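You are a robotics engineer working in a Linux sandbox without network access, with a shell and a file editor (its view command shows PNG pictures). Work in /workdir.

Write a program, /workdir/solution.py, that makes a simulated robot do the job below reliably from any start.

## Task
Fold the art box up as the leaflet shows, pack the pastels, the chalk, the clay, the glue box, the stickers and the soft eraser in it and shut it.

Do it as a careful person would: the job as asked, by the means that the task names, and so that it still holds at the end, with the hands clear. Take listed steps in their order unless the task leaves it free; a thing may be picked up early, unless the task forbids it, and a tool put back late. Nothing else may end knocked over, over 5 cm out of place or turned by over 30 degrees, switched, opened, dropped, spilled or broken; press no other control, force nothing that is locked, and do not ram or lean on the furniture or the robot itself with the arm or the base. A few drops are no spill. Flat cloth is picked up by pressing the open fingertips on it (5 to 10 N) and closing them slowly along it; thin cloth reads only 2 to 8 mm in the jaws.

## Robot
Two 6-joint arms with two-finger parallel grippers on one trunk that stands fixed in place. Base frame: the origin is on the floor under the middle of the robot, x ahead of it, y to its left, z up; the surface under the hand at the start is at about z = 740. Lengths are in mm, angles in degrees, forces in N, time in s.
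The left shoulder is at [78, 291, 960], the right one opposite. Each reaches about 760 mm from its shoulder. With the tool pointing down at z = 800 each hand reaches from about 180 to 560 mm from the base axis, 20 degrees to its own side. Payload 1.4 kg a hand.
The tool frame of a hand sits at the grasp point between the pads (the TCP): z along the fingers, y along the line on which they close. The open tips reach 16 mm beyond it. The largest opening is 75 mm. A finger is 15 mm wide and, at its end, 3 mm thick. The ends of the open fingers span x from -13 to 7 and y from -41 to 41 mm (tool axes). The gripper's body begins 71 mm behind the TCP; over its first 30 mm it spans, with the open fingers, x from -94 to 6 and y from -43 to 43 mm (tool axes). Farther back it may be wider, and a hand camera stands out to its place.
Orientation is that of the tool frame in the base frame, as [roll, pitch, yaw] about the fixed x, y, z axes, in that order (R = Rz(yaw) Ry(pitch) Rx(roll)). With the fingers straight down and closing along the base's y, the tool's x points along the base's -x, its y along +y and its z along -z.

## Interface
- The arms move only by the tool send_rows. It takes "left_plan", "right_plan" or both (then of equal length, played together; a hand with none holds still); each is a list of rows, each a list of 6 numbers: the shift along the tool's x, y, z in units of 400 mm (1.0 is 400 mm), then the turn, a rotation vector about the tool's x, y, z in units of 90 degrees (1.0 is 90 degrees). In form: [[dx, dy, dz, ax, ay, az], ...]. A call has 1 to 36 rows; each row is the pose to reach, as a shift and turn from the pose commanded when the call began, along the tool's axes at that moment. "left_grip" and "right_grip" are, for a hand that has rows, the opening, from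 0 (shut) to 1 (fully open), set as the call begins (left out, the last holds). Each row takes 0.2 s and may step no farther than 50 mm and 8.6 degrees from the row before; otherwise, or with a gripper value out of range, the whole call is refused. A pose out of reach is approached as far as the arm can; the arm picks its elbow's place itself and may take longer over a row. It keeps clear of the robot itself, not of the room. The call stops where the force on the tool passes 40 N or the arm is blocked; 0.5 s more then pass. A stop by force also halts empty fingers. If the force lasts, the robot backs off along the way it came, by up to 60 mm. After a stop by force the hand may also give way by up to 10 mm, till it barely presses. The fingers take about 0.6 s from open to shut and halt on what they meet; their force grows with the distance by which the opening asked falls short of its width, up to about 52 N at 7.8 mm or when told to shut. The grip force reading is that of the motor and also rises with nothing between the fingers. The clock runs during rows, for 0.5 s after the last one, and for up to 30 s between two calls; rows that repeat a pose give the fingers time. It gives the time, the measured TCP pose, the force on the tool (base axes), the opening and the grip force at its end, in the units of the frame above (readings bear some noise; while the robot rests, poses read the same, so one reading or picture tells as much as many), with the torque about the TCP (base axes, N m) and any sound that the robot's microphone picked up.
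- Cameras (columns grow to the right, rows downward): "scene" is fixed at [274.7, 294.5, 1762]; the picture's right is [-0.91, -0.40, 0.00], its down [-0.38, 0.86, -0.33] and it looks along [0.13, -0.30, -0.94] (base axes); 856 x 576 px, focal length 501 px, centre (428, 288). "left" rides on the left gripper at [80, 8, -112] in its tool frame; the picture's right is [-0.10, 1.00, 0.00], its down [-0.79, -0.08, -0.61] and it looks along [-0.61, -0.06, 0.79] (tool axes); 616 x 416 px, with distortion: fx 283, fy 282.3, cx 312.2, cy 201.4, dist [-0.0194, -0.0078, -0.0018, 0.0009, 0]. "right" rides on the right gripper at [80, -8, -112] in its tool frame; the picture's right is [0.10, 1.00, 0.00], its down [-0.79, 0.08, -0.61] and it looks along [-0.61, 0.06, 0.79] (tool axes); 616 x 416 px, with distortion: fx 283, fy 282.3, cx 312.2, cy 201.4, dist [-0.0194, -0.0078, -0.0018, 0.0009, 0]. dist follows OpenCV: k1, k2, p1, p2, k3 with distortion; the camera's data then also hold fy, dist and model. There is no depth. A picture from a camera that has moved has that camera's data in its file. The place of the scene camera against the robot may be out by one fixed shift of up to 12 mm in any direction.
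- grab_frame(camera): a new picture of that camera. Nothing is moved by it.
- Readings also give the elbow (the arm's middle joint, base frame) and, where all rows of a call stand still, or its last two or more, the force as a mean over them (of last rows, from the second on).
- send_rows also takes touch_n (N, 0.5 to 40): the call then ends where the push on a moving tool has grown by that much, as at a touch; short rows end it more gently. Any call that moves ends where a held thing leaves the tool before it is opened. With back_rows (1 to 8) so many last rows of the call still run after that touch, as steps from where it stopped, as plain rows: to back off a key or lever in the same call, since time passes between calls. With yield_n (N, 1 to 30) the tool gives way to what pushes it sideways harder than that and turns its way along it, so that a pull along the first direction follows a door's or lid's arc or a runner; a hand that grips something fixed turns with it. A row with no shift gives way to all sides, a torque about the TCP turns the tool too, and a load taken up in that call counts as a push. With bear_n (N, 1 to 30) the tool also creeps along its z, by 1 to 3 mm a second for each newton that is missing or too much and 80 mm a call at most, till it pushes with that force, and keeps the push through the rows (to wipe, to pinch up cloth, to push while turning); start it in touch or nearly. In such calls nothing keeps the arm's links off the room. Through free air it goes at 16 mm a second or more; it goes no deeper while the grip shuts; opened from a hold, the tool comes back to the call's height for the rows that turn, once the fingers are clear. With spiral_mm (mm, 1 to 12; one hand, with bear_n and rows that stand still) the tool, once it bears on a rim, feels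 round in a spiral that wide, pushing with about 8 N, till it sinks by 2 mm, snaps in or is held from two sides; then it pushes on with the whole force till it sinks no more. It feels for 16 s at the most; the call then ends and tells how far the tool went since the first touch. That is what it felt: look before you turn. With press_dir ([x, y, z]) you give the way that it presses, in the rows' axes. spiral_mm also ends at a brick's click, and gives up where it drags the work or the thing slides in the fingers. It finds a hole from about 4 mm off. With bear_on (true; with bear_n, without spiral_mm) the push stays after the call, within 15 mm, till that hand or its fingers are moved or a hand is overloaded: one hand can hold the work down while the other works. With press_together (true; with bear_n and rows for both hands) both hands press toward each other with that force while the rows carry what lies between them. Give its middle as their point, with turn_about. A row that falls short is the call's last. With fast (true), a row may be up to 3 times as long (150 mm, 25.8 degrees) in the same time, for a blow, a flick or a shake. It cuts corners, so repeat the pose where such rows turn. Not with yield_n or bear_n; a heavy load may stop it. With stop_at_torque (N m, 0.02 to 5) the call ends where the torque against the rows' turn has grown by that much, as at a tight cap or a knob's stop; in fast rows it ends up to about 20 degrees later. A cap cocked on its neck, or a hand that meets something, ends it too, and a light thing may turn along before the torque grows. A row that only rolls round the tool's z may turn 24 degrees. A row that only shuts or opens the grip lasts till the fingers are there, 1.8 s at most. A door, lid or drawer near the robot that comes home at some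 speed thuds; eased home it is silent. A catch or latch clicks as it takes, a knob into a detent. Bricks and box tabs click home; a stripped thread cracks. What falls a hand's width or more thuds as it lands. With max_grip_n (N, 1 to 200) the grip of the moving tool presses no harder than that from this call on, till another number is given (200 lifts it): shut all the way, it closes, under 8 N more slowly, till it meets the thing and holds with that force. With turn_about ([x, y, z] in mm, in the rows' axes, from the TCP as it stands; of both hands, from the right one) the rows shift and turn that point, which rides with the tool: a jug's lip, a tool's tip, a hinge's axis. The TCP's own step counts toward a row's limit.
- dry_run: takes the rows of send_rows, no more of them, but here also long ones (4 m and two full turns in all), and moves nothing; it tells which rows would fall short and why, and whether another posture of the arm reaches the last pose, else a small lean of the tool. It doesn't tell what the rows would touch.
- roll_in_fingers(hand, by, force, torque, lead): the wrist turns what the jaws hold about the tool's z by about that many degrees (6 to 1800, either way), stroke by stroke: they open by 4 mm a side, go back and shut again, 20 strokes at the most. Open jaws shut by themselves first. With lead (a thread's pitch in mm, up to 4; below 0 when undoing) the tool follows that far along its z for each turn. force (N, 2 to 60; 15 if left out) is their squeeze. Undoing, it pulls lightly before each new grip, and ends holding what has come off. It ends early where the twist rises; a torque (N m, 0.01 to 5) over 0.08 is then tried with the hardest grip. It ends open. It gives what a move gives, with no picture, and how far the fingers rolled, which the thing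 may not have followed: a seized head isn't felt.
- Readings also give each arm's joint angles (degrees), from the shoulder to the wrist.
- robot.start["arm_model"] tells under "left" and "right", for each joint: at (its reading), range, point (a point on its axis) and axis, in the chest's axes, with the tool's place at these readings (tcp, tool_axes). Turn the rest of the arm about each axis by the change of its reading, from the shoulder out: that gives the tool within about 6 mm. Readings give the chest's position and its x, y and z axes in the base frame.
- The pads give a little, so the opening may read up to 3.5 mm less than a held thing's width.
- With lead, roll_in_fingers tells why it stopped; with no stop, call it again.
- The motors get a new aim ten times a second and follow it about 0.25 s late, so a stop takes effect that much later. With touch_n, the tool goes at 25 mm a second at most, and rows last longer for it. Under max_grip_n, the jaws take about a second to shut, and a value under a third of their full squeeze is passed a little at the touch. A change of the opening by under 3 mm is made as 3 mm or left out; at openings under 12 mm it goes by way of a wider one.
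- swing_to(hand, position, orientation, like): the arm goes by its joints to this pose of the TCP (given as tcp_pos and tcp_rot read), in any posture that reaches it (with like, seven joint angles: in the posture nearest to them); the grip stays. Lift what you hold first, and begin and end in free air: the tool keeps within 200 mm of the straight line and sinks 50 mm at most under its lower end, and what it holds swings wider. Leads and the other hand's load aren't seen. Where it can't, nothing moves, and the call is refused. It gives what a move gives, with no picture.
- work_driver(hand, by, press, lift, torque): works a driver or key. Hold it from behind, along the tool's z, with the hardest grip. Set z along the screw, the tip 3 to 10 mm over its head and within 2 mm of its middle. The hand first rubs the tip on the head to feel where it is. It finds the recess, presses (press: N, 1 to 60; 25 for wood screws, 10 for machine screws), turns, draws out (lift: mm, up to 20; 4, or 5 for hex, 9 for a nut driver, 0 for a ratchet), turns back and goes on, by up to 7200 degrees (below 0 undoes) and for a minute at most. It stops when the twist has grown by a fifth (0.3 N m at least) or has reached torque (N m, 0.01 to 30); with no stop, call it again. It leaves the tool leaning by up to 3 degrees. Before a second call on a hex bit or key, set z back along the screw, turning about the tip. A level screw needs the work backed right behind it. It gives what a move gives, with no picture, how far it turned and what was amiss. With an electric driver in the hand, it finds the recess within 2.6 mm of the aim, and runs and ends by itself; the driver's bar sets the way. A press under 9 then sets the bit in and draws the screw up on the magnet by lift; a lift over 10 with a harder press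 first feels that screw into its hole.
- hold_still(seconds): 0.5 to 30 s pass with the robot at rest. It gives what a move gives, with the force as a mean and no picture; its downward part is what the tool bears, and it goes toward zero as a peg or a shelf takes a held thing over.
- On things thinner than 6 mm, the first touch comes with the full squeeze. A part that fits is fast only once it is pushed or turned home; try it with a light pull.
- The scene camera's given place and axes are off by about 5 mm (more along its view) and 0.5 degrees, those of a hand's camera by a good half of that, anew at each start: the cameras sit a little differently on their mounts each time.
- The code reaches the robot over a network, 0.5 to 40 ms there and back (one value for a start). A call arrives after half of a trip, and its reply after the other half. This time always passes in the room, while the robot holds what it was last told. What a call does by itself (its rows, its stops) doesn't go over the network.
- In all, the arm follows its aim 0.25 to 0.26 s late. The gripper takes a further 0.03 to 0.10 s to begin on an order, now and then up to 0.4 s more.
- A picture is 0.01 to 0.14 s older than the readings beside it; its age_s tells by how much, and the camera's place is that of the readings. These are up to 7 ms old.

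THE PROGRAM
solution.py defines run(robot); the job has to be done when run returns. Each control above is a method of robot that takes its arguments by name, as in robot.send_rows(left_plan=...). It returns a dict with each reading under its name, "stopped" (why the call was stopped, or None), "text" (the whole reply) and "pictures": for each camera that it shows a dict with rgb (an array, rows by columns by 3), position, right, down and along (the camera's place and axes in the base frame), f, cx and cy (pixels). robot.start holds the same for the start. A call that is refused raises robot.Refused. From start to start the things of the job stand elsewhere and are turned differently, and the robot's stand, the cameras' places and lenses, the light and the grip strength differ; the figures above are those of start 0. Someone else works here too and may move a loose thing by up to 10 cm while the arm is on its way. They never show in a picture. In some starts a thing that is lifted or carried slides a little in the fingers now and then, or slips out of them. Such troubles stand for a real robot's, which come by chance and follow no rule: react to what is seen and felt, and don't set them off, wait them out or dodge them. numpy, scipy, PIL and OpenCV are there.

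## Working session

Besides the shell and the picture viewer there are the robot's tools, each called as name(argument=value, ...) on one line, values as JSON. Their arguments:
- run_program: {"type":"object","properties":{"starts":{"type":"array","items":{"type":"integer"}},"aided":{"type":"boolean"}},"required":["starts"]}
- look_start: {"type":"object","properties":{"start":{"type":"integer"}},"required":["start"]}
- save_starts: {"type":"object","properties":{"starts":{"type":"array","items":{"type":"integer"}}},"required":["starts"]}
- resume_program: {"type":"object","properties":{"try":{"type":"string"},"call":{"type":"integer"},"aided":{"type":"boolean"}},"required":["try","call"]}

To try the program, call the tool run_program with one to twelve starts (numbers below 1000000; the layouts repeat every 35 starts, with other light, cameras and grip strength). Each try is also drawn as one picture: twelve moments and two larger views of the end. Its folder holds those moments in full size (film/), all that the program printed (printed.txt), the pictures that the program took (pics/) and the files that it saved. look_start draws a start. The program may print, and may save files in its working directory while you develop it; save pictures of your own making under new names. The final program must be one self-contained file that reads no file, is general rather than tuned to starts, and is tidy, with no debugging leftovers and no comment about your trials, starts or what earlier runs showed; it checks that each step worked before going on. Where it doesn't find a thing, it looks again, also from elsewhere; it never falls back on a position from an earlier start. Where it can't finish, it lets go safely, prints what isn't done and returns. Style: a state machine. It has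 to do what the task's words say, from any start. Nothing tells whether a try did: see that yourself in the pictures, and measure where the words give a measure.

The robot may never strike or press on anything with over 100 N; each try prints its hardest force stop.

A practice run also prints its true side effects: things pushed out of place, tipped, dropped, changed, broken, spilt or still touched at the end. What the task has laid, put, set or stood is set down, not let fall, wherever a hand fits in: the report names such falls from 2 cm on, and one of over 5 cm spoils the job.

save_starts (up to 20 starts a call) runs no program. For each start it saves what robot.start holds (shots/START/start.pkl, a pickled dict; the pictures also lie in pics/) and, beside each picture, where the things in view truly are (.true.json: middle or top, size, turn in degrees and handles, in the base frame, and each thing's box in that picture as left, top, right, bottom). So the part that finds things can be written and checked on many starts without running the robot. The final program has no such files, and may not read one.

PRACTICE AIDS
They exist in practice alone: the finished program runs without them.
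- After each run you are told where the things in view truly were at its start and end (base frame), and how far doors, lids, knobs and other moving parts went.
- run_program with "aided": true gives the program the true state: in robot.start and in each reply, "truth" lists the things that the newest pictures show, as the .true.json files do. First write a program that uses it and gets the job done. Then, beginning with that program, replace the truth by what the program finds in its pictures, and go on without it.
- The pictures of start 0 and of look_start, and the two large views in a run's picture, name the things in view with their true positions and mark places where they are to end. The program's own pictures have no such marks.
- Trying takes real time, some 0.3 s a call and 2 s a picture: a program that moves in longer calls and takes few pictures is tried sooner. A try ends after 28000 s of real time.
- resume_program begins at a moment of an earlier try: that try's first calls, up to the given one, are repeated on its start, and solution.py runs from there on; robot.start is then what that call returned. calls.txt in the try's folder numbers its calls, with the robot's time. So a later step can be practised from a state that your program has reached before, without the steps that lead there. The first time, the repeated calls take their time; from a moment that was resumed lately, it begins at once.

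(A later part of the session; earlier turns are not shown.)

```bash
cd /workdir; cat src/j_work.py
```

```text
# ---------------------------------------------------------------- working on the box

class Worker(Lookout):
    """Plans and does the single moves on the box."""
    hold = None  # the right hand's pose in the box's frame while it holds the front wall
    pressing = False  # whether the left hand holds the floor down
    locked = False  # whether the front wall is locked

    def follow(self, arm, path, opening=None, **options):
        """Moves through steps that are given in the box's frame."""
        self.go({arm: steps(path, self.box.floor)}, {} if opening is None else {arm: opening}, **options)

    def follow_both(self, left_path, right_path, openings=(), **options):
        self.go({self.left: steps(left_path, self.box.floor), self.right: steps(right_path, self.box.floor)}, openings, **options)

    def approach(self, arm, path, opening):
        self.travel(arm, self.box.floor @ steps(path)[0].pose, opening)

    def lift_off(self, arm, height=60):
        self.go({arm: [up(arm.pose, 5), up(arm.pose, height)]})

    def hold_down(self, arm, path, opening):
        self.approach(arm, path, opening)
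        self.follow(arm, path[1], wait=1)
        self.follow(arm, path[2:], stride=5, wait=1)

    def hook(self, arm, path):
        self.approach(arm, path, HOOK_OPENING)
        self.follow(arm, path[1], wait=1)
        self.follow(arm, path[2:4], stride=5, wait=1)
        self.follow(arm, path[4:6], stride=5, wait=1)
        self.follow(arm, path[6:], stride=8, turn=5)

    def settle(self, arm, T):
        """Goes to a pose close by and takes out what the arm's friction leaves it short by."""
        self.go({arm: T}, stride=10, wait=1)
        miss = (T[:3, 3] - arm.pose[:3, 3]) * [1, 1, 0]
        if np.linalg.norm(miss) > 1.5:
            self.go({arm: pose(miss) @ T}, wait=1)

    def drag(self, paths):
        """Draws something along the table under the shut fingers of one hand or both."""
        for arm, path in paths.items():
            self.travel(arm, path[0].pose, 0)
            self.settle(arm, path[1].pose)
        self.go({arm: path[2] for arm, path in paths.items()}, stride=5, wait=1)
        [self.rep('poked', arm) for arm in paths]
        self.go({arm: path[3:] for arm, path in paths.items()}, stride=10, turn=3, wait=2)
        [self.rep('drawn', arm) for arm in paths]
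        self.go({arm: [up(arm.pose, 3), up(arm.pose, 40)] for arm in paths}, stride=8)

    def best_pokes(self, arm, floors, rows):
        """The poses of a hand that stays on one spot of the flat card as far as it can while the box goes through some places."""
        def flat_under(spot):
            return any(abs(self.box[name][2, 2]) > 0.995 and outside(self.box.corners(name)[:, :2], app(self.box.floor, spot)) < -10
                       for name in NAMES)

        best = -np.inf, []
        for spot, stance in itertools.product(filter(flat_under, itertools.product((0, -65, 65), rows, [CARD / 2])), STANCES):
            points = np.array([app(floor, spot) for floor in floors])
            poses = pokes(arm, points, *stance)
            margins = np.minimum(self.margin(arm, poses, 0, skip=['partner']), self.table.depth(points) - 15)
            count = (margins > 6).cumprod().sum()
            worth = 30 * count + margins[:count].min(initial=20) + (abs(spot[1]) - abs(spot[0])) / 12 - abs(stance[0]) / 4
            best = max(best, (worth, poses[:count]), key=lambda pair: pair[0])
        return best[1]

    def plan_drag(self, place):
        """The places through which the box can be drawn toward a place, and the hands' poses.

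        The box lags behind the fingers, so they go farther than it is to. One hand alone cannot turn it.
        """
        here, front, back, lag = self.box.floor, (-115, -55), (113, 175, 230, 280), 0.8
        for goal, rows in ((place, {self.left: back, self.right: front}), (pose(place[:3, 3], here[:3, :3]), {self.right: front + (55,)})):
            travel = max(np.linalg.norm(app(goal, spot) - app(here, spot)) for spot in ([0, -115, 0], [0, 280, 0]))
            parts = np.linspace(0, np.clip(230 / (travel + 1), 0.5, 1 / lag), 9)
            poses = {arm: self.best_pokes(arm, [blend(here, goal, part) for part in parts], rows[arm]) for arm in rows}
            count = min(map(len, poses.values())) if len(rows) > 1 else min(len(poses[self.right]), 4)
            if count > 2:
                return [blend(here, goal, lag * part) for part in parts[:count]], {arm: path[:count] for arm, path in poses.items()}
        raise NoWay('the hands cannot draw the box to its place')

    def drag_box(self, floors, poses, force):
        self.drag({arm: drag_path(path, force) for arm, path in poses.items()})
        self.box, self.pressing = self.box.but(floors[-1]), False
        self.look(2.5 * ON_TABLE)

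    def hold_floor(self, place):
        """Holds the floor down with the left hand; a box that has strayed from its place is drawn back first."""
        if (gap(self.box.floor, place) > [35, 8]).any():
            self.lift_off(self.left, 70 * self.pressing)
            self.drag_box(*self.plan_drag(place), 10)
            self.rest(self.right)
        if not self.pressing:
            self.hold_down(self.left, FLOOR_PRESS, OPEN)
            self.pressing = True

    def hold_front(self):
        if self.hold is None:
            self.approach(self.right, up(FRONT_HOLD, 55), 28)
            self.follow(self.right, FRONT_HOLD, wait=1)
            self.grip(self.right, 0, max_grip_n=200)
            self.rep('front', self.right)
            if not 5 < self.right.opening < 14:
                raise Trouble('the front wall is not in the jaws')
            self.hold = FRONT_HOLD
        if self.pressing:
            self.lift_off(self.left, 70)
            self.pressing = False

    def release_front(self):
        if self.hold is not None:
            self.grip(self.right, 30)
            self.lift_off(self.right, 55)
            self.hold = None

    def room_for(self, box):
        """The least room round a box."""
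        rim = rim_of(box)[::4]
        return min([block.room(rim, 0).min() for block in (Block(pose(TRUNK.mean(0)), TRUNK[1] - TRUNK[0]), *self.blocks.values())])

    def leeway(self, box):
        """What it is worth that a box leaves room round itself, and over each thing for a hand."""
        rim = rim_of(box)[::4]
        return min(self.room_for(box), 40) / 5 + sum(min(block.room(rim * [1, 1, 0] + [0, 0, block.pose[2, 3]], 0).min() - 60, 0) / 4 for block in self.things())

    def places(self, wanted=None):
        """Where the box could be put, each place with its worth: the nearer to the wanted place or to where it is, the better.

        At a wanted place it is let go, so the table has to reach under its back wall, where the lid weighs on it.
        """
        here = self.box.floor
        grid = itertools.product(range(345, 521, 25), range(-180, 96, 25), range(-38, 46, 8)) if self.hold is not None else ()
        places = [T for T in itertools.starmap(on_table, grid) if self.table.depth(T[:3, 3]) > 70]
        if wanted is None:
            return [(0, here)] + [(-3 - gap(here, T) @ [0.02, 0.1], T) for T in places]
        return [(self.leeway(self.box.but(T)) - gap(wanted, T) @ [0.1, 0.25] + min(self.table.depth(app(T, [0, 100, 0])) - 35, 0), T)
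                for T in [here] + places]

    def best_way(self, arm, ways, places=None):
        """The best of some ways to do a step: (worth, place for the box, way), or None."""
        partner, options, best = self.other(arm), [], None
        costs, spots = map(np.array, zip(*places or [(0, self.box.floor)]))

        @functools.cache
        def free(k):
            return k == 0 or min(self.room_for(self.box.but(blend(self.box.floor, spots[k], part))) for part in (1, 0.7, 0.35)) > 12

        for way in ways:
            if self.hold is not None and way.partner is None:
                way = way._replace(partner=[box.floor @ self.hold for box in way.states])
            slack = arm.solve(spots[:, None] @ poses_of(way.path))[1].min(1)
            if way.partner:
                slack = np.minimum(slack, partner.solve(spots[:, None] @ np.array(way.partner))[1].min(1))
            options += [(way.worth + costs[k], min(slack[k], 12), k, way) for k in np.flatnonzero(slack > 2)]
        options = (option for option in sorted(options, key=lambda option: -option[0] - option[1]) if free(option[2]))
        for worth, margin, k, way in itertools.islice(options, 1500):
            least = max(2, best[0] - worth) if best else 2
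            if best and margin <= least:
                break
            postures = arm.solve(spots[k] @ poses_of(way.path))[0]
            others = partner.solve(spots[k] @ np.array(way.partner))[0] if way.partner else [None] * len(postures)
            for box, q, opening, other in list(zip(way.states, postures, way.openings, others))[::-1]:
                box = box.but(spots[k] @ box.floor)
                margin = min(margin, self.room(arm, q, opening, box, other, PANELS))
                if other is not None and margin > least:
                    margin = min(margin, self.room(partner, other, 20, touching=PANELS, skip=[*PANELS, 'partner']))
                if self.hold is not None and margin > least:
                    margin = min(margin, self.room_for(box))
                if margin <= least:
                    break
            else:
                best = worth + margin, spots[k], way
        return best

    def choose(self, arm, ways, wanted=None):
        """Chooses one of some ways to do a step and a place for the box, and takes the box there."""
        best = self.best_way(arm, ways, self.places(wanted))
        if best is None:
            raise NoWay(f'the {arm.name} hand cannot reach its work')
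        worth, place, way = best
        self.log('plan', round(worth), *[(place[:2, 3].round(), round(yaw_of(place)))] * int(gap(place, self.box.floor).max() > 0.1))
        if gap(place, self.box.floor).max() > 0.1:
            self.present(place)
        return way

    def present(self, place):
        """Slides the box to a place by its front wall, its back raised off the table."""
        lift = 12 if self.box.angles['back'] < 15 else 3
        self.travel(self.left, pose([330, 380, 960], FRONT_GRIP))
        self.go({self.right: [floor @ self.hold for floor in (tilted(self.box.floor, lift), tilted(place, lift), place)]},
                turn=5, wait=1)
        self.box = self.box.but(place)
        self.look(back=(-5, 60))

    def slip_over(self, arm, grip):
        self.travel(arm, grip @ pose([0, 0, -FOLD_ENTRY]), FOLD_OPENING)
        self.go({arm: grip}, wait=1)

    def fold(self, arm, panel, ways, dwell=0):
        """Grips a panel, takes the box through the states of one of the ways, and lets go.

        A crease that is folded right over is held there for dwell rows, so that it springs back less.
        """
        way = self.choose(arm, ways)
        grip = inv(way.states[1][panel]) @ way.path[1].pose
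        states = [box.but(self.box.floor @ box.floor) for box in way.states[1:-1]]
        if gap(states[0].floor, self.box.floor)[1] > 5:
            self.go({self.right: states[0].floor @ self.hold}, turn=4, wait=1)
            self.box = self.box.but(states[0].floor)
            self.look(IN_HAND, back=(-20, 10))

        def both(states):
            paths = {arm: [box[panel] @ grip for box in states]}
            return paths if self.hold is None else {**paths, self.right: [box.floor @ self.hold for box in states]}

        self.slip_over(arm, self.box[panel] @ grip)
        self.go(both(states[:1]), {arm: 0}, wait=3, max_grip_n=200)
        self.rep('grip', arm)
        self.go(both(states[1:13]), wait=1 + dwell * (states[12].angles[panel] > 135))
        self.rep('bent', arm)
        self.go(both(states[13:]), wait=1)
        self.box = states[-1]
        self.grip(arm, 12, 2)
        self.grip(arm, 25, 1)
        self.go({arm: arm.goal @ pose([0, 0, -FOLD_ENTRY])})

    def sweep(self, arm, way):
        self.approach(arm, way.path, way.openings[0])
        self.follow(arm, way.path[1], wait=1)
        for opening, stage in itertools.groupby(zip(way.openings[2:], way.path[2:]), key=lambda pair: pair[0]):
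            self.follow(arm, [step for _, step in stage], opening, stride=10, wait=0 if opening else 2, max_grip_n=200)
            self.rep(f'swept {opening}', arm)


# ---------------------------------------------------------------- moving things

GRIP_FORCE, OVER_WALLS = 12, 62
Load = namedtuple('Load', 'name pose size')  # what a hand carries, with its pose in the tool frame


class Mover(Worker):
    """Picks things up and sets them down."""

    def thing_margin(self, arm, poses, opening, name):
        """The margins of a hand that works on a thing while the other one rests."""
        partner = self.other(arm)
        return self.margin(arm, poses, opening, other=partner.solve(REST[partner.side])[0], touching=['floor'], skip=[name])

    def plan_move(self, name, targets, block=None):
        """The best arm, grasp and target (worth, pose) for moving a thing; None if there is none."""
        if not targets:
            return None
        block, best = block or self.blocks[name], (-np.inf, None)
        choices, (worths, goals) = grasps(block.size), map(np.array, zip(*targets))
        for arm in (self.left, self.right):
            def margins(poses, openings, height):
                return np.minimum(np.min([self.thing_margin(arm, up(poses, h), openings, name) for h in (0, height / 2, height)], 0), 8)

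            picks = margins(block.pose @ np.array([g.pose for g in choices]), [min(g.width + 26, OPEN) for g in choices], 40)
            for grasp, margin in sorted(zip(choices, picks), key=lambda pair: -pair[0].worth - pair[1]):
                if margin > 2 and grasp.worth + margin + worths.max() + 8 > best[0]:
                    puts = margins(goals @ grasp.held, grasp.width + 8, OVER_WALLS)
                    scores = np.where(puts > 0, grasp.worth + margin + worths + puts, -np.inf)
                    best = max(best, (scores.max(), (arm, grasp, goals[scores.argmax()])), key=lambda pair: pair[0])
        return best[1]

    def slides(self, name):
        """The free ways (worth, shifts, arm) along which one of the arms might draw a thing over the table."""
        others = [other.room for key, other in self.blocks.items() if key != name] + [functools.partial(self.box.room, skip=['floor'])]
        outline = self.blocks[name].outline()
        crowding = min([room(outline, 0).min() for room in others] + [self.table.depth(outline).min() - 10])
        for turn, length in itertools.product(range(0, 360, 15), (25, 60, 100, 140, 180)):
            shifts = np.linspace(0, length, 7)[:, None] * Rz(turn)[:, 0]
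            swept = outline + shifts[1:, None]
            rooms = np.min([room(swept, 0) for room in others] + [self.table.depth(swept) - 10], (0, 2))
            for arm in (self.left, self.right):
                awkward = stretch(arm, swept[-1].mean(0)) / 12 + max(stretch(arm, outline.mean(0)) - 250, 0) / 6
                if rooms.min() > min(10, crowding - 1):
                    yield min(rooms[-1], 40) / 3 + min(rooms.min(), 25) / 3 - awkward - length / 50, shifts, arm

    def plan_draw(self, name, targets):
        """The best way (arm, where the thing ends, the hand's poses) to draw a thing toward where it can be picked up, or None."""
        block, fallback = self.blocks[name], None
        reach = np.divide(block.size[:2], 2) - 12

        def awkward(block):
            return min(stretch(arm, block.pose[:3, 3]) for arm in (self.left, self.right))

        def ways(arm, shifts):
            toward = unit((arm.kin.base - block.pose[:3, 3]) * [1, 1, 0]) @ block.pose[:3, :2]
            handles = [np.clip(part * toward, -reach, reach) for part in (0, 30, -30)]
            for handle, stance in itertools.product(handles, STANCES + CLOSE_STANCES):
                poses = pokes(arm, app(block.pose, [*handle, block.size[2] / 2]) + shifts, *stance)
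                margin = arm.solve(poses)[1].min() > 3 and self.thing_margin(arm, poses, 0, name).min()
                if margin > 3:
                    yield min(margin, 15) - np.abs(stance) @ [0.17, 0.01, 0.03] - np.linalg.norm(handle) / 4, poses

        for _, shifts, arm in sorted(self.slides(name), key=lambda slide: -slide[0])[:60]:
            _, poses = max(ways(arm, shifts), key=lambda way: way[0], default=(0, None))
            end = Block(pose(shifts[-1]) @ block.pose, block.size)
            if poses is not None and self.plan_move(name, targets, end):
                return arm, end, poses
            if poses is not None and awkward(end) < awkward(block) - 35:
                fallback = fallback or (arm, end, poses)
        return fallback

    def hover(self, arm, T, opening):
        """Goes to where the hand's camera sees what lies at a grasp, and takes pictures."""
        poses = np.array([T @ pose([0, 0, -back]) for back in range(120, 39, -20)])
        margins = np.minimum(self.margin(arm, poses, opening), 8)
        if margins.max() < 0:
            return []
        self.travel(arm, poses[margins.argmax()], opening)
        return [self.see(arm.camera), self.see(self.scene)]

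    def still_there(self, arm, name, T):
        """Looks at a thing from over a pose, and tells whether it lies as it was thought to."""
        before = self.blocks[name]
        self.rest(self.other(arm))
        self.find_again(name, self.hover(arm, T, OPEN))
        block = self.blocks[name] = self.blocks[name].aligned(before)
        self.log('  pick', name, arm.side, gap(block.pose, before.pose))
        return block.size == before.size and (gap(block.pose, before.pose) < [8, 8]).all()

    def draw(self, name, arm, end, poses):
        before = self.blocks[name]
        if self.still_there(arm, name, poses[0]):
            self.drag({arm: drag_path(pose(self.blocks[name].pose[:3, 3] - before.pose[:3, 3]) @ poses, 6)})
            self.blocks[name] = end
            self.find_again(name, self.hover(arm, poses[-1], OPEN))
            self.log('  drawn', name, gap(self.blocks[name].aligned(end).pose, end.pose))

    def grasp(self, name, arm, grasp):
        """Tries to pick a thing up, and tells whether it is in the hand."""
        if not self.still_there(arm, name, self.blocks[name].pose @ grasp.pose):
            return False
        T = self.blocks[name].pose @ grasp.pose
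        self.travel(arm, up(T, 32), min(grasp.width + 26, OPEN))
        self.settle(arm, T)
        self.rep('at ' + name, arm)
        if arm.pose[2, 3] < T[2, 3] + 7:
            self.grip(arm, 0, 6, max_grip_n=GRIP_FORCE)
        if abs(arm.opening - grasp.width + 1.5) < 5:
            arm.load = Load(name, inv(grasp.held), self.blocks.pop(name).size)
        else:
            self.grip(arm, min(grasp.width + 26, OPEN))
        self.go({arm: [up(T, 15), up(T, 40)]}, stride=10)
        self.rep('lifted', arm)
        return arm.load is not None

    def riders(self, name):
        """The things that lie on a thing."""
        block = self.blocks[name]
        return [key for key, other in self.blocks.items() if key in THINGS and other.bottom() > block.bottom() + 6
                and block.room(other.outline() * [1, 1, 0] + [0, 0, block.top()], 0).min() < 1]

    def pick(self, name, targets):
        """Picks a thing up, after freeing it and drawing it nearer if need be. Gives the arm, the grasp and the target, or None."""
        for rider in self.riders(name):
            self.park(rider, [self.box])
        for _ in range(7):
            plan = self.plan_move(name, targets)
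            if plan is None:
                plan = self.plan_draw(name, targets)
                if plan is None:
                    return None
                self.log('draw', name, self.blocks[name].pose[:2, 3].round(), plan[1].pose[:2, 3].round())
                self.draw(name, *plan)
            elif self.grasp(name, *plan[:2]):
                return plan
        raise Trouble(f'the {name} does not come into the hand')

    def move_thing(self, name, targets):
        """Takes a thing to one of the targets and looks where it lies; False if there is no way to."""
        plan = self.pick(name, targets)
        if plan is None:
            return False
        arm, grasp, target = plan
        T, size = target @ grasp.held, arm.load.size
        self.travel(arm, up(T, OVER_WALLS))
        self.settle(arm, up(T, 12))
        self.go({arm: Step(pose((T[:3, 3] - arm.pose[:3, 3]) * [0.5, 0.5, 0]) @ T, (0, 0, -2))}, stride=4, wait=1)
        self.rep('put', arm)
        self.grip(arm, grasp.width + 8)
        arm.load, self.blocks[name] = None, Block(target, size)
        self.go({arm: [up(T, 20), up(T, OVER_WALLS)]}, stride=12)
        self.find_again(name, looks=1)
        self.log('  put', name, gap(self.blocks[name].aligned(Block(target, size)).pose, target))
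        return True

    def free_spots(self, name, boxes):
        """The best places (worth, pose) for a thing, clear of the box in these states: on the table, or else on another thing."""
        block, found = self.blocks[name], []
        radius, height = np.hypot(*block.size[:2]) / 2, block.size[2] / 2
        spots = np.array(list(itertools.product(range(130, 631, 20), range(-700, 701, 20), [TABLE + height])))
        room = np.min([other.room(spots, radius + 25 * (key == 'table')) for key, other in self.blocks.items() if key != name]
                      + [box.room(spots, radius + 10) for box in boxes] + [self.table.depth(spots) - radius + 5], 0)
        for arm in (self.left, self.right):
            worth = np.minimum(room, 40) / 4 - np.maximum(stretch(arm, spots), 70) / 10 - np.linalg.norm(spots - block.pose[:3, 3], axis=1) / 60
            worth[room <= 20] = -np.inf
            found += [(worth[k], pose(spots[k], Rz(yaw))) for k in np.argsort(-worth)[:25] if room[k] > 20 for yaw in range(0, 360, 90)]
        for key, base in self.blocks.items():
            if key in THINGS and key != name and base.size[1] >= 30 and base.bottom() < TABLE + 2 and not self.riders(key):
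                T = base.pose @ pose([0, 0, base.size[2] / 2 + height])
                if min(box.room(Block(T, block.size).outline() * [1, 1, 0] + [0, 0, TABLE], 0).min() for box in boxes) > 25:
                    found += [(-18 - gap(T, block.pose)[0] / 60, T @ pose(R=Rz(yaw))) for yaw in (0, 180)]
        return found

    def park(self, name, boxes):
        if not self.move_thing(name, self.free_spots(name, boxes)):
            raise Trouble(f'the {name} cannot be moved to a better place')

    def let_go(self, arm):
        """Frees a hand after trouble: what it carries is set down where it is, and it backs away."""
        load, arm.load = arm.load, None
        if load is not None:
            T = arm.pose @ load.pose
            self.blocks[load.name] = Block(pose([*T[:2, 3], TABLE + load.size[2] / 2], Rz(yaw_of(T))), load.size)
            if arm.opening > 20 and 'left the tool' not in str(self.reply['stopped']):
                with contextlib.suppress(Trouble):
                    self.go({arm: up(arm.pose, self.blocks[load.name].pose[2, 3] - T[2, 3])}, touch_n=6)
        with contextlib.suppress(Trouble):
            self.go({arm: arm.pose}, {arm: min(arm.opening + 20, OPEN)}, wait=3, max_grip_n=200)
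            if arm.pose[2, 3] < TABLE + 130:
                ways = np.array([up(arm.pose @ pose([0, 0, -back]), 60 - back) for back in (60, 40, 20, 0)])
                self.go({arm: ways[np.argmax(np.minimum(self.margin(arm, ways, arm.opening, touching=()), 10))]}, stride=12)
        return load
```

```bash
cd /workdir; cat src/h_moves.py
```

```text
# ---------------------------------------------------------------- the hands' paths, in the box's frame

FRONT_GRIP = aim(DOWN, [-1, 0, 0])
FRONT_HOLD = tip_at([0, -83.2, 18], FRONT_GRIP)
REST = {'left': pose([330, 300, 960], FRONT_GRIP), 'right': pose([330, -300, 960], FRONT_GRIP)}


def placed(box):
    """The same box in its own frame."""
    return box.but(np.eye(4))


# One way to do something: at each step of its path the box's state, the jaws' opening and the other hand's pose.
Way = namedtuple('Way', 'worth states path openings partner', defaults=[None])


def poses_of(path):
    return np.array([step.pose for step in path])


def hand_down(heading=0, pitch=0, roll=0, spin=0):
    """Fingers down with the camera looking along heading; pitch tips them ahead and roll to the left."""
    return Rz(heading) @ Ry(-pitch) @ Rx(roll) @ Rz(spin) @ FRONT_GRIP


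def press_path(x, y, R, force):
    """The fingertips come down on the card and hold it on the table."""
    T = tip_at([x, y, CARD / 2], R)
    return [Step(up(T, 40)), Step(up(T, 8)), Step(T), Step(T, (0, 0, -force))]


HOOK_OPENING = 40
# lift of the card, lean, roll and heading of the hand, push along the card and across it, advance under the card
HOOK_SIDE = ((4, 8, -4, 8, 4.5, 0.5, 0), (4, 8, 25, 8, 4.5, 0.5, 0), (7, 18, 25, -3, 4.5, 0.7, 0),
             (15, 22, 25, -3, 4, 1, 3), (22, 35, 28, 0, 2, 1.5, 10), (25, 42, 28, 0, 0, 1.5, 28))
HOOK_FRONT = ((7, 8, -4, 8, 7, 1.5, 0), (7, 8, 25, 8, 7, 1.5, 0), (11, 18, 25, -3, 7, 2, 0), (22, 25, 20, -3, 5, 3, 5),
              (40, 30, 10, 0, 2, 3, 14), (65, 20, 0, 0, 0, 3, 18), (92, 0, 0, 0, 0, 3, 20))


def hook_path(edge, reach, stages):
    """One fingertip comes down beside an edge that lies on the table, bears on it, lifts it and slips under it.

    The frame edge lies on the table with x into the card, which turns about a crease that is reach away.
    """
    corner = (-7.3, -HOOK_OPENING / 2, TIP[2])

    def at(lift, lean, roll, heading, push, across, advance, height=0):
        R = Rz(heading) @ Ry(-lean) @ Rx(-roll) @ aim(DOWN, [0, 1, 0])
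        radius = reach - advance
        T = tip_at([reach - radius * cos(lift), 0, radius * sin(lift) + height], R, corner)
        return Step(T, Ry(lift) @ [push, 0, across], corner).moved(edge)

    flat = (0, 8, -4, 8)
    return [at(*flat, 0, 0, -10, 35), at(*flat, 0, 0, -8, 10), at(*flat, 0, 0, -8), at(*flat, 0, -3, -8),
            at(*flat, 0, -3, 0), at(*flat, stages[0][4], -3, 0)] + [at(*stage) for stage in stages]


def front_hook_path(along):
    return hook_path(pose([along, -196.6, -CARD / 2], Rz(90)), 110, HOOK_FRONT)


SIDE_EDGE = pose([-154.3, 15, -CARD / 2])
SIDE_HOOK = hook_path(SIDE_EDGE, 255.8, HOOK_SIDE)
SIDE_GRIP = pinch(24, -15, -28, -1)
CENTRING = pose([0, -18, 0])  # takes the middle of the jaws to the card that the hooking finger carries


def about_far(angle):
    """The motion that turns the blank up about the far side's crease."""
    return about([101.5, 0, 0], Ry(angle))


def turned_up(grip, angle):
    """The hand that holds the near side, with the blank turned up farther by an angle; the hand turns less."""
    return tip_at(app(about_far(angle) @ grip, TIP), Ry(angle / 3) @ grip[:3, :3])


@functools.cache
def far_press_ways():
    """The right hand's ways to hold the far side down while the left turns the blank up."""
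    states = [Box(about_far(angle), {'far': angle}) for angle in (0, 0, 25, 47)]
    hook = [SIDE_HOOK[0].pose, SIDE_HOOK[7].pose, SIDE_HOOK[-1].pose, turned_up(SIDE_HOOK[-1].pose @ CENTRING, 27)]
    return [Way(-pitch / 6 - abs(spin) / 30, states, press_path(126, -65, hand_down(heading, pitch, 0, spin), 18), [0] * 4, hook)
            for pitch, heading, spin in itertools.product((30, 38, 46, 54), (85, 65, 45, 25), range(-75, 76, 25))]


def carry_path(start, end):
    """The hand that holds the near side drags the blank between two places and folds that side."""
    stages = [(0, 75, 45), (0.25, 79, 41), (0.5, 83, 37), (0.75, 87, 33), (1, 90, 30), (1, 90, -2)]
    stages += [(1, angle, -3) for angle in (100, 110, 118)] + [(1, angle, -1) for angle in (105, 90, 72)]
    path = [up(Box(blend(start, end, part), {'near': angle})['near'] @ SIDE_GRIP, height) for part, angle, height in stages]
    return path + [path[-1] @ pose([0, 0, -50])]


def side_push_paths(box, side):
    """One finger raises a side by its edge, then pushes it far over so that it springs back upright."""
    box, out = placed(box), 1 if side == 'far' else -1
    start, opening = box.angles[side], 40

    def turned(angle):
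        return (box.but(**{side: angle})[side] @ pinch(0, 0, -28 * out, -out))[:3, :3]

    finger = opening / 2 * np.sign(turned(90)[0, 1] * out)

    def by_edge(angle, turn, height, clear=0, force=0):
        R, edge = turned(turn), app(box.but(**{side: angle})[side], [52.8, -20 * out, 0])
        point = (-3, finger, TIP[2] + (edge[2] + CARD / 2 - height) / R[2, 2])
        return Step(tip_at(edge + [clear * out, 0, 0], R, point), (-force * sin(turn) * out, 0, force * cos(turn)), point)

    def by_face(angle, force=0, u=42, n=-CARD / 2):
        face, point = box.but(**{side: angle})[side], (5, finger, TIP[2])
        return Step(tip_at(app(face, [u, -15 * out, n]), turned(90), point), face[:3, 2] * force, point)

    if start < 40:
        begin = by_edge(start, 80, 6, 10)
        way = [Step(up(begin.pose, 70)), begin, by_edge(start, 80, 5, 0, 2), by_edge(35, 80, 10, 0, 6),
               by_edge(50, 80, 17, 0, 8), by_edge(70, 85, 24, 0, 7), by_edge(88, 90, 32, 0, 6), by_face(100, 6, 34),
               by_face(112, 6, 34), by_face(95, 2, 34), by_edge(75, 90, 34), by_edge(58, 90, 34, 6)]
        start = 58
    else:
        begin = by_edge(start, 90, 34, 12)
        way = [Step(up(begin.pose, 45)), begin]
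    way += [by_edge(min(start, 80), 90, 36), by_edge(80, 90, 42, 0, 1.5)]
    way += [by_face(*stage) for stage in ((92, 2.5), (105, 4), (120, 5.5), (135, 6.5), (145, 11), (155, 17), (165, 21))]
    back = [by_face(*stage) for stage in ((150, 8), (135, 3), (120, 2), (105, 1), (92, 0))]
    return way, back + [by_face(84, n=-5), Step(up(by_face(84, n=-8).pose, 45))]


def roll_paths(box):
    """The inner finger rolls the inner wall over the ears; each path comes with the opening of the jaws."""
    box = placed(box)

    def at(front, roll, lean, opening, force=0, u=40, shift=(0, 0, 0)):
        wall, point = box.but(front=front, top=roll / 2, inner=roll / 2)['inner'], (-3, opening / 2 + 1.5, TIP[2])
        return Step(tip_at(app(wall, [u, 0, -3]) + shift, Rx(lean) @ FRONT_GRIP, point), wall[:3, 2] * force, point)

    leans = {0: 30, 15: 30, 30: 28, 45: 26, 60: 22, 75: 18, 90: 14, 105: 8}
    start, rolled = box.angles['front'], np.clip(box.angles['top'] + box.angles['inner'], 0, 100)
    first = rolled, np.interp(rolled, list(leans), list(leans.values())), 60
    way = [at(start, *first, shift=shift) for shift in ((0, -32, 40 + rolled / 4), (0, -30 + rolled / 8, -4 + rolled / 4), (0, 0, 0))]
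    way += [at(front, *first, force) for front, force in ((60, 1.5), (75, 2), (90, 3)) if front > start]
    way += [at(90, roll, lean, 60, 7) for roll, lean in leans.items() if roll > rolled]
    return [(way, 60)] + [([at(90, roll, lean, w, 7)], w) for roll, lean, w in ((120, 0, 56), (135, -8, 50), (150, -14, 42))]


def clamp_step(depth, lean=0, force=0, y=-83.2):
    """The jaws that deep over the doubled front wall, leaning about its top."""
    point = (0, 0, TIP[2] - depth)
    return Step(tip_at([0, y, 53], Rx(lean) @ FRONT_GRIP, point), (0, 0, -force), point)


FOLD_OPENING, FOLD_ENTRY = 44, 45
FLAP_GRIPS = [pinch(32, v, slant, camera) for v, slant in ((-50, -40), (0, -20), (0, 0), (0, 20), (50, 40)) for camera in (1, -1)]


def course(box, farthest, rest, floor=None):
    """The states of the box on its way to the farthest angles, and on to those at which it is let go."""
    def toward(first, angles, part):
        return first.but(**{name: first.angles[name] * (1 - part) + angle * part for name, angle in angles.items()})

    states = [toward(box, farthest, part) for part in np.linspace(0, 1, 13)]
    if floor is not None:
        states = [state.but(blend(box.floor, floor, min(k / 6, 1))) for k, state in enumerate(states)]
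    return states + [toward(states[-1], rest, part) for part in np.linspace(0, 1, 6)[1:]]


def let_go_at(farthest):
    """Where to let go of a crease: a little before the angle to which it springs back."""
    return farthest / 2 + 16


def tilted(floor, angle):
    """The floor, turned up about its front edge."""
    return floor @ about([0, -88, -CARD / 2], Rx(angle))


def fold_way(panel, grip, worth, states):
    """The hand slips over a panel and follows it through the states."""
    path, clear = [box[panel] @ grip for box in states], pose([0, 0, -FOLD_ENTRY])
    return Way(worth, states[:1] + states + states[-1:], steps([path[0] @ clear] + path + [path[-1] @ clear]),
               [FOLD_OPENING] * 2 + [3] * (len(states) - 1) + [25])


def ear_ways(box, ear, ends=(146, 140, 100, 85, 70)):
    """The ways to twist an ear in: all at once, or only part of the way."""
    box, upward = placed(box), np.sign(box[ear][2, 1])
    now = box.angles[ear]
    return [fold_way(ear, pinch(43, 7 * upward, slant * upward, camera), (end - 146) / 2 - lead / 4,
                     course(box.but(**{ear: now + lead}), {ear: end}, {ear: let_go_at(end)}))
            for slant in (78, 90, 105) for camera in (1, -1) for lead in (0, 10) for end in ends if end > now + 45]


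FLOOR_PRESS = press_path(0, 78, aim([0.2, -0.7, -1], [0, 1, 0]), 20)


def sweep_way(box, ear, lean, camera):
    """One finger sweeps an ear round into the box, and the jaws press it flat on its side wall."""
    box = placed(box)
    side, end = np.sign(box[ear][:2, 3])
    R = aim([0, -sin(lean) * end, -cos(lean)], [0, camera * end, 0])
    start = min(box.angles[ear], 20)
    stages = [(start, 24, 62)] + [(angle, 11, 62) for angle in np.linspace(start, 135, 9)]
    path = []
    for angle, clear, opening in stages:
        frame, point = box.but(**{ear: angle})[ear], (-7, np.sign(-side * R[0, 1]) * (opening / 2 + 5), TIP[2] - 18)
        push = 0.5 + max(angle, 0) / 150 if clear < 20 else 0
        path.append(Step(tip_at([*app(frame, [35, 0, -clear])[:2], 46], R, point), frame[:3, 2] * push, point))
    shut = tip_at([side * 100, end * 47, 28], R)
    angles, _, openings = zip(stages[0], *stages, (178, 0, 0), (90, 0, 40))
    return Way(lean * camera / 30, [box.but(**{ear: angle}) for angle in angles],
               [Step(up(path[0].pose, 55))] + path + [Step(shut), Step(up(shut, 60))], openings)


def sweep_ways(box, ear):
    return [sweep_way(box, ear, lean, camera) for lean in (0, 15, 30) for camera in (1, -1)]


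# the back wall's and the lid's angles, the fingertips' distance from the lid's crease and from its face, their lean and push
LID_RAISING = ((45, 0, 142, 11, 60, 0.3), (60, 4, 135, 5, 60, 0.5), (70, 8, 110, 4, 58, 0.8), (80, 10, 85, 4, 56, 1),
               (90, 12, 70, 4, 55, 1.5))
LID_LOWERING = ((90, 22, 75, 4, 55, 1.8), (90, 35, 85, 4, 52, 1.9), (90, 50, 100, 4, 46, 1.9), (90, 63, 112, 3, 40, 1.9))
LID_TUCKING = ((90, 70, 116, 3, 35, 5), (90, 78, 118, 3, 35, 8))
HORN_OPENING, HORN_LEANS = 21, (44, 20)


def lid_step(box, heading, back, lid, along, clear, lean, force):
    """The shut fingers push on the lid's outer face."""
    face = placed(box).but(back=back, lid=lid)['lid']
    return Step(tip_at(app(face, [along, 0, -clear]), Rz(heading) @ Rx(-lean) @ FRONT_GRIP), face[:3, 2] * force)


def horn_step(lean, depth=8, push=0, press=0):
    """The leaning jaws straddle the front wall: one finger stops the box, and the other is a shoehorn for the flap."""
    point = (0, HORN_OPENING / 2, TIP[2] - depth)
    return Step(tip_at([0, -78.4, 54.5], Rx(lean) @ FRONT_GRIP, point), (0, push, -press), point)


def closing_ways(box):
    """The left hand's ways to push the lid shut, with what the right hand does meanwhile."""
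    ways, box = [], placed(box)
    stages = [(box.angles['back'], 0, 145, 22, 60, 0), *LID_RAISING, *LID_LOWERING, *LID_TUCKING, (90, 90, 118, 2, 35, 0)]
    states = [box.but(back=back, lid=lid) for back, lid, *_ in stages[:1] + stages]
    far, steep = (horn_step(lean).pose for lean in HORN_LEANS)
    partner = [FRONT_HOLD] * (2 + len(LID_RAISING)) + [far] * len(LID_LOWERING) + [steep] * len(LID_TUCKING) + [far @ pose([0, 0, -35])]
    for heading in (0, -15, 15, -30, 30):
        path = [lid_step(box, heading, *stage) for stage in stages]
        ways.append(Way(-abs(heading) / 4, states, [Step(path[0].pose @ pose([0, 0, -45]))] + path, [0] * len(states), partner))
    return ways


FRONT_HOOKS = (0, 30, 60)


@functools.cache
def tray_ways(along):
    """What the right hand has to do to make the tray, while the left holds it: for each step, the ways of which it needs one."""
    flat = Box(np.eye(4))
    tray = flat.but(near=89, far=89, front=44)
    paths = [sum(side_push_paths(flat.but(far=20), 'far'), []), sum(side_push_paths(flat.but(near=62), 'near'), []),
             sum([path for path, _ in roll_paths(tray)], []) + [clamp_step(29, -13), clamp_step(36)], front_hook_path(along)]
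    choices = [[Way(0, [flat] * len(path), path, [HOOK_OPENING] * len(path))] for path in paths]
    for ear in ('far_front_ear', 'near_front_ear'):
        choices += [ear_ways(tray.but(front=0, **{ear: now}), ear, [end]) for now, end in ((-38, 70), (45, 140))]
    return [[way._replace(partner=[FLOOR_PRESS[-1].pose] * len(way.path)) for way in ways] for ways in choices]


@functools.cache
def low_sweep(along):
    """The balls (x, y, z, radius) of the right hand that pass low over the table as it makes the tray."""
    hand = Kinematics('right').hand(HOOK_OPENING)
    swept = np.vstack([np.c_[app(T, hand[:, :3]), hand[:, 3]] for ways in tray_ways(along)[:4] for T in poses_of(ways[0].path)])
    return swept[swept[:, 2] - swept[:, 3] < 30]


Grasp = namedtuple('Grasp', 'worth pose held width')  # the hand in the thing's frame as it comes, and as it holds it


def grasps(size):
    """The ways to grip a lying thing from above."""
    found = []
    for turn, pitch, roll in itertools.product((0, 90, 180, 270), (0, -12, 12, -24, 24, -34, 34, -43, 43), (0, -7, 7, -14, 14)):
        width = size[1 - turn // 90 % 2]
        if width < 62 and width * abs(sin(roll)) < size[2] - 7:
            point = 0, 0, 3 + 7 * abs(sin(pitch)) + width / 2 * abs(sin(roll)) - size[2] / 2
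            worth = -abs(pitch) / 5 - abs(roll) / 2 - (width - size[1]) / 8
            found.append(Grasp(worth, tip_at(point, hand_down(turn, pitch, roll)), tip_at(point, hand_down(turn, pitch)), width))
    return found


# How the fingers may stand on something: how far they point away from the shoulder, the hand's spin, and the lean's bearing.
STANCES = [(pitch, 0, 0) for pitch in (0, -15, 18, 36)] + list(itertools.product((50, 60), (90, -90), [0]))
CLOSE_STANCES = list(itertools.product((-20, -35), (0, 60, -60), (0, 50, -50)))


def stretch(arm, points):
    """How much nearer to an arm's shoulder or farther from it points lie than is best for it."""
    return np.abs(np.linalg.norm((points - arm.kin.base)[..., :2], axis=-1) - 420)


def pokes(arm, points, pitch, spin, turn):
    """The shut fingers on each of some points, in one stance."""
    return np.array([tip_at(point + [0, 0, 4 * abs(sin(pitch))], hand_down(bearing(point - arm.kin.base) + turn, pitch, 0, spin))
                     for point in points])


def drag_path(poses, force):
    """The fingers come down on something, press on it and draw it along."""
    pull = force * (DOWN + 0.4 * unit(app(poses[-1], TIP) - app(poses[0], TIP) + 1e-6))
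    return steps([up(poses[0], 40), up(poses[0], 8), Step(poses[0], force * DOWN)] + [Step(T, pull) for T in poses[1:]])
```

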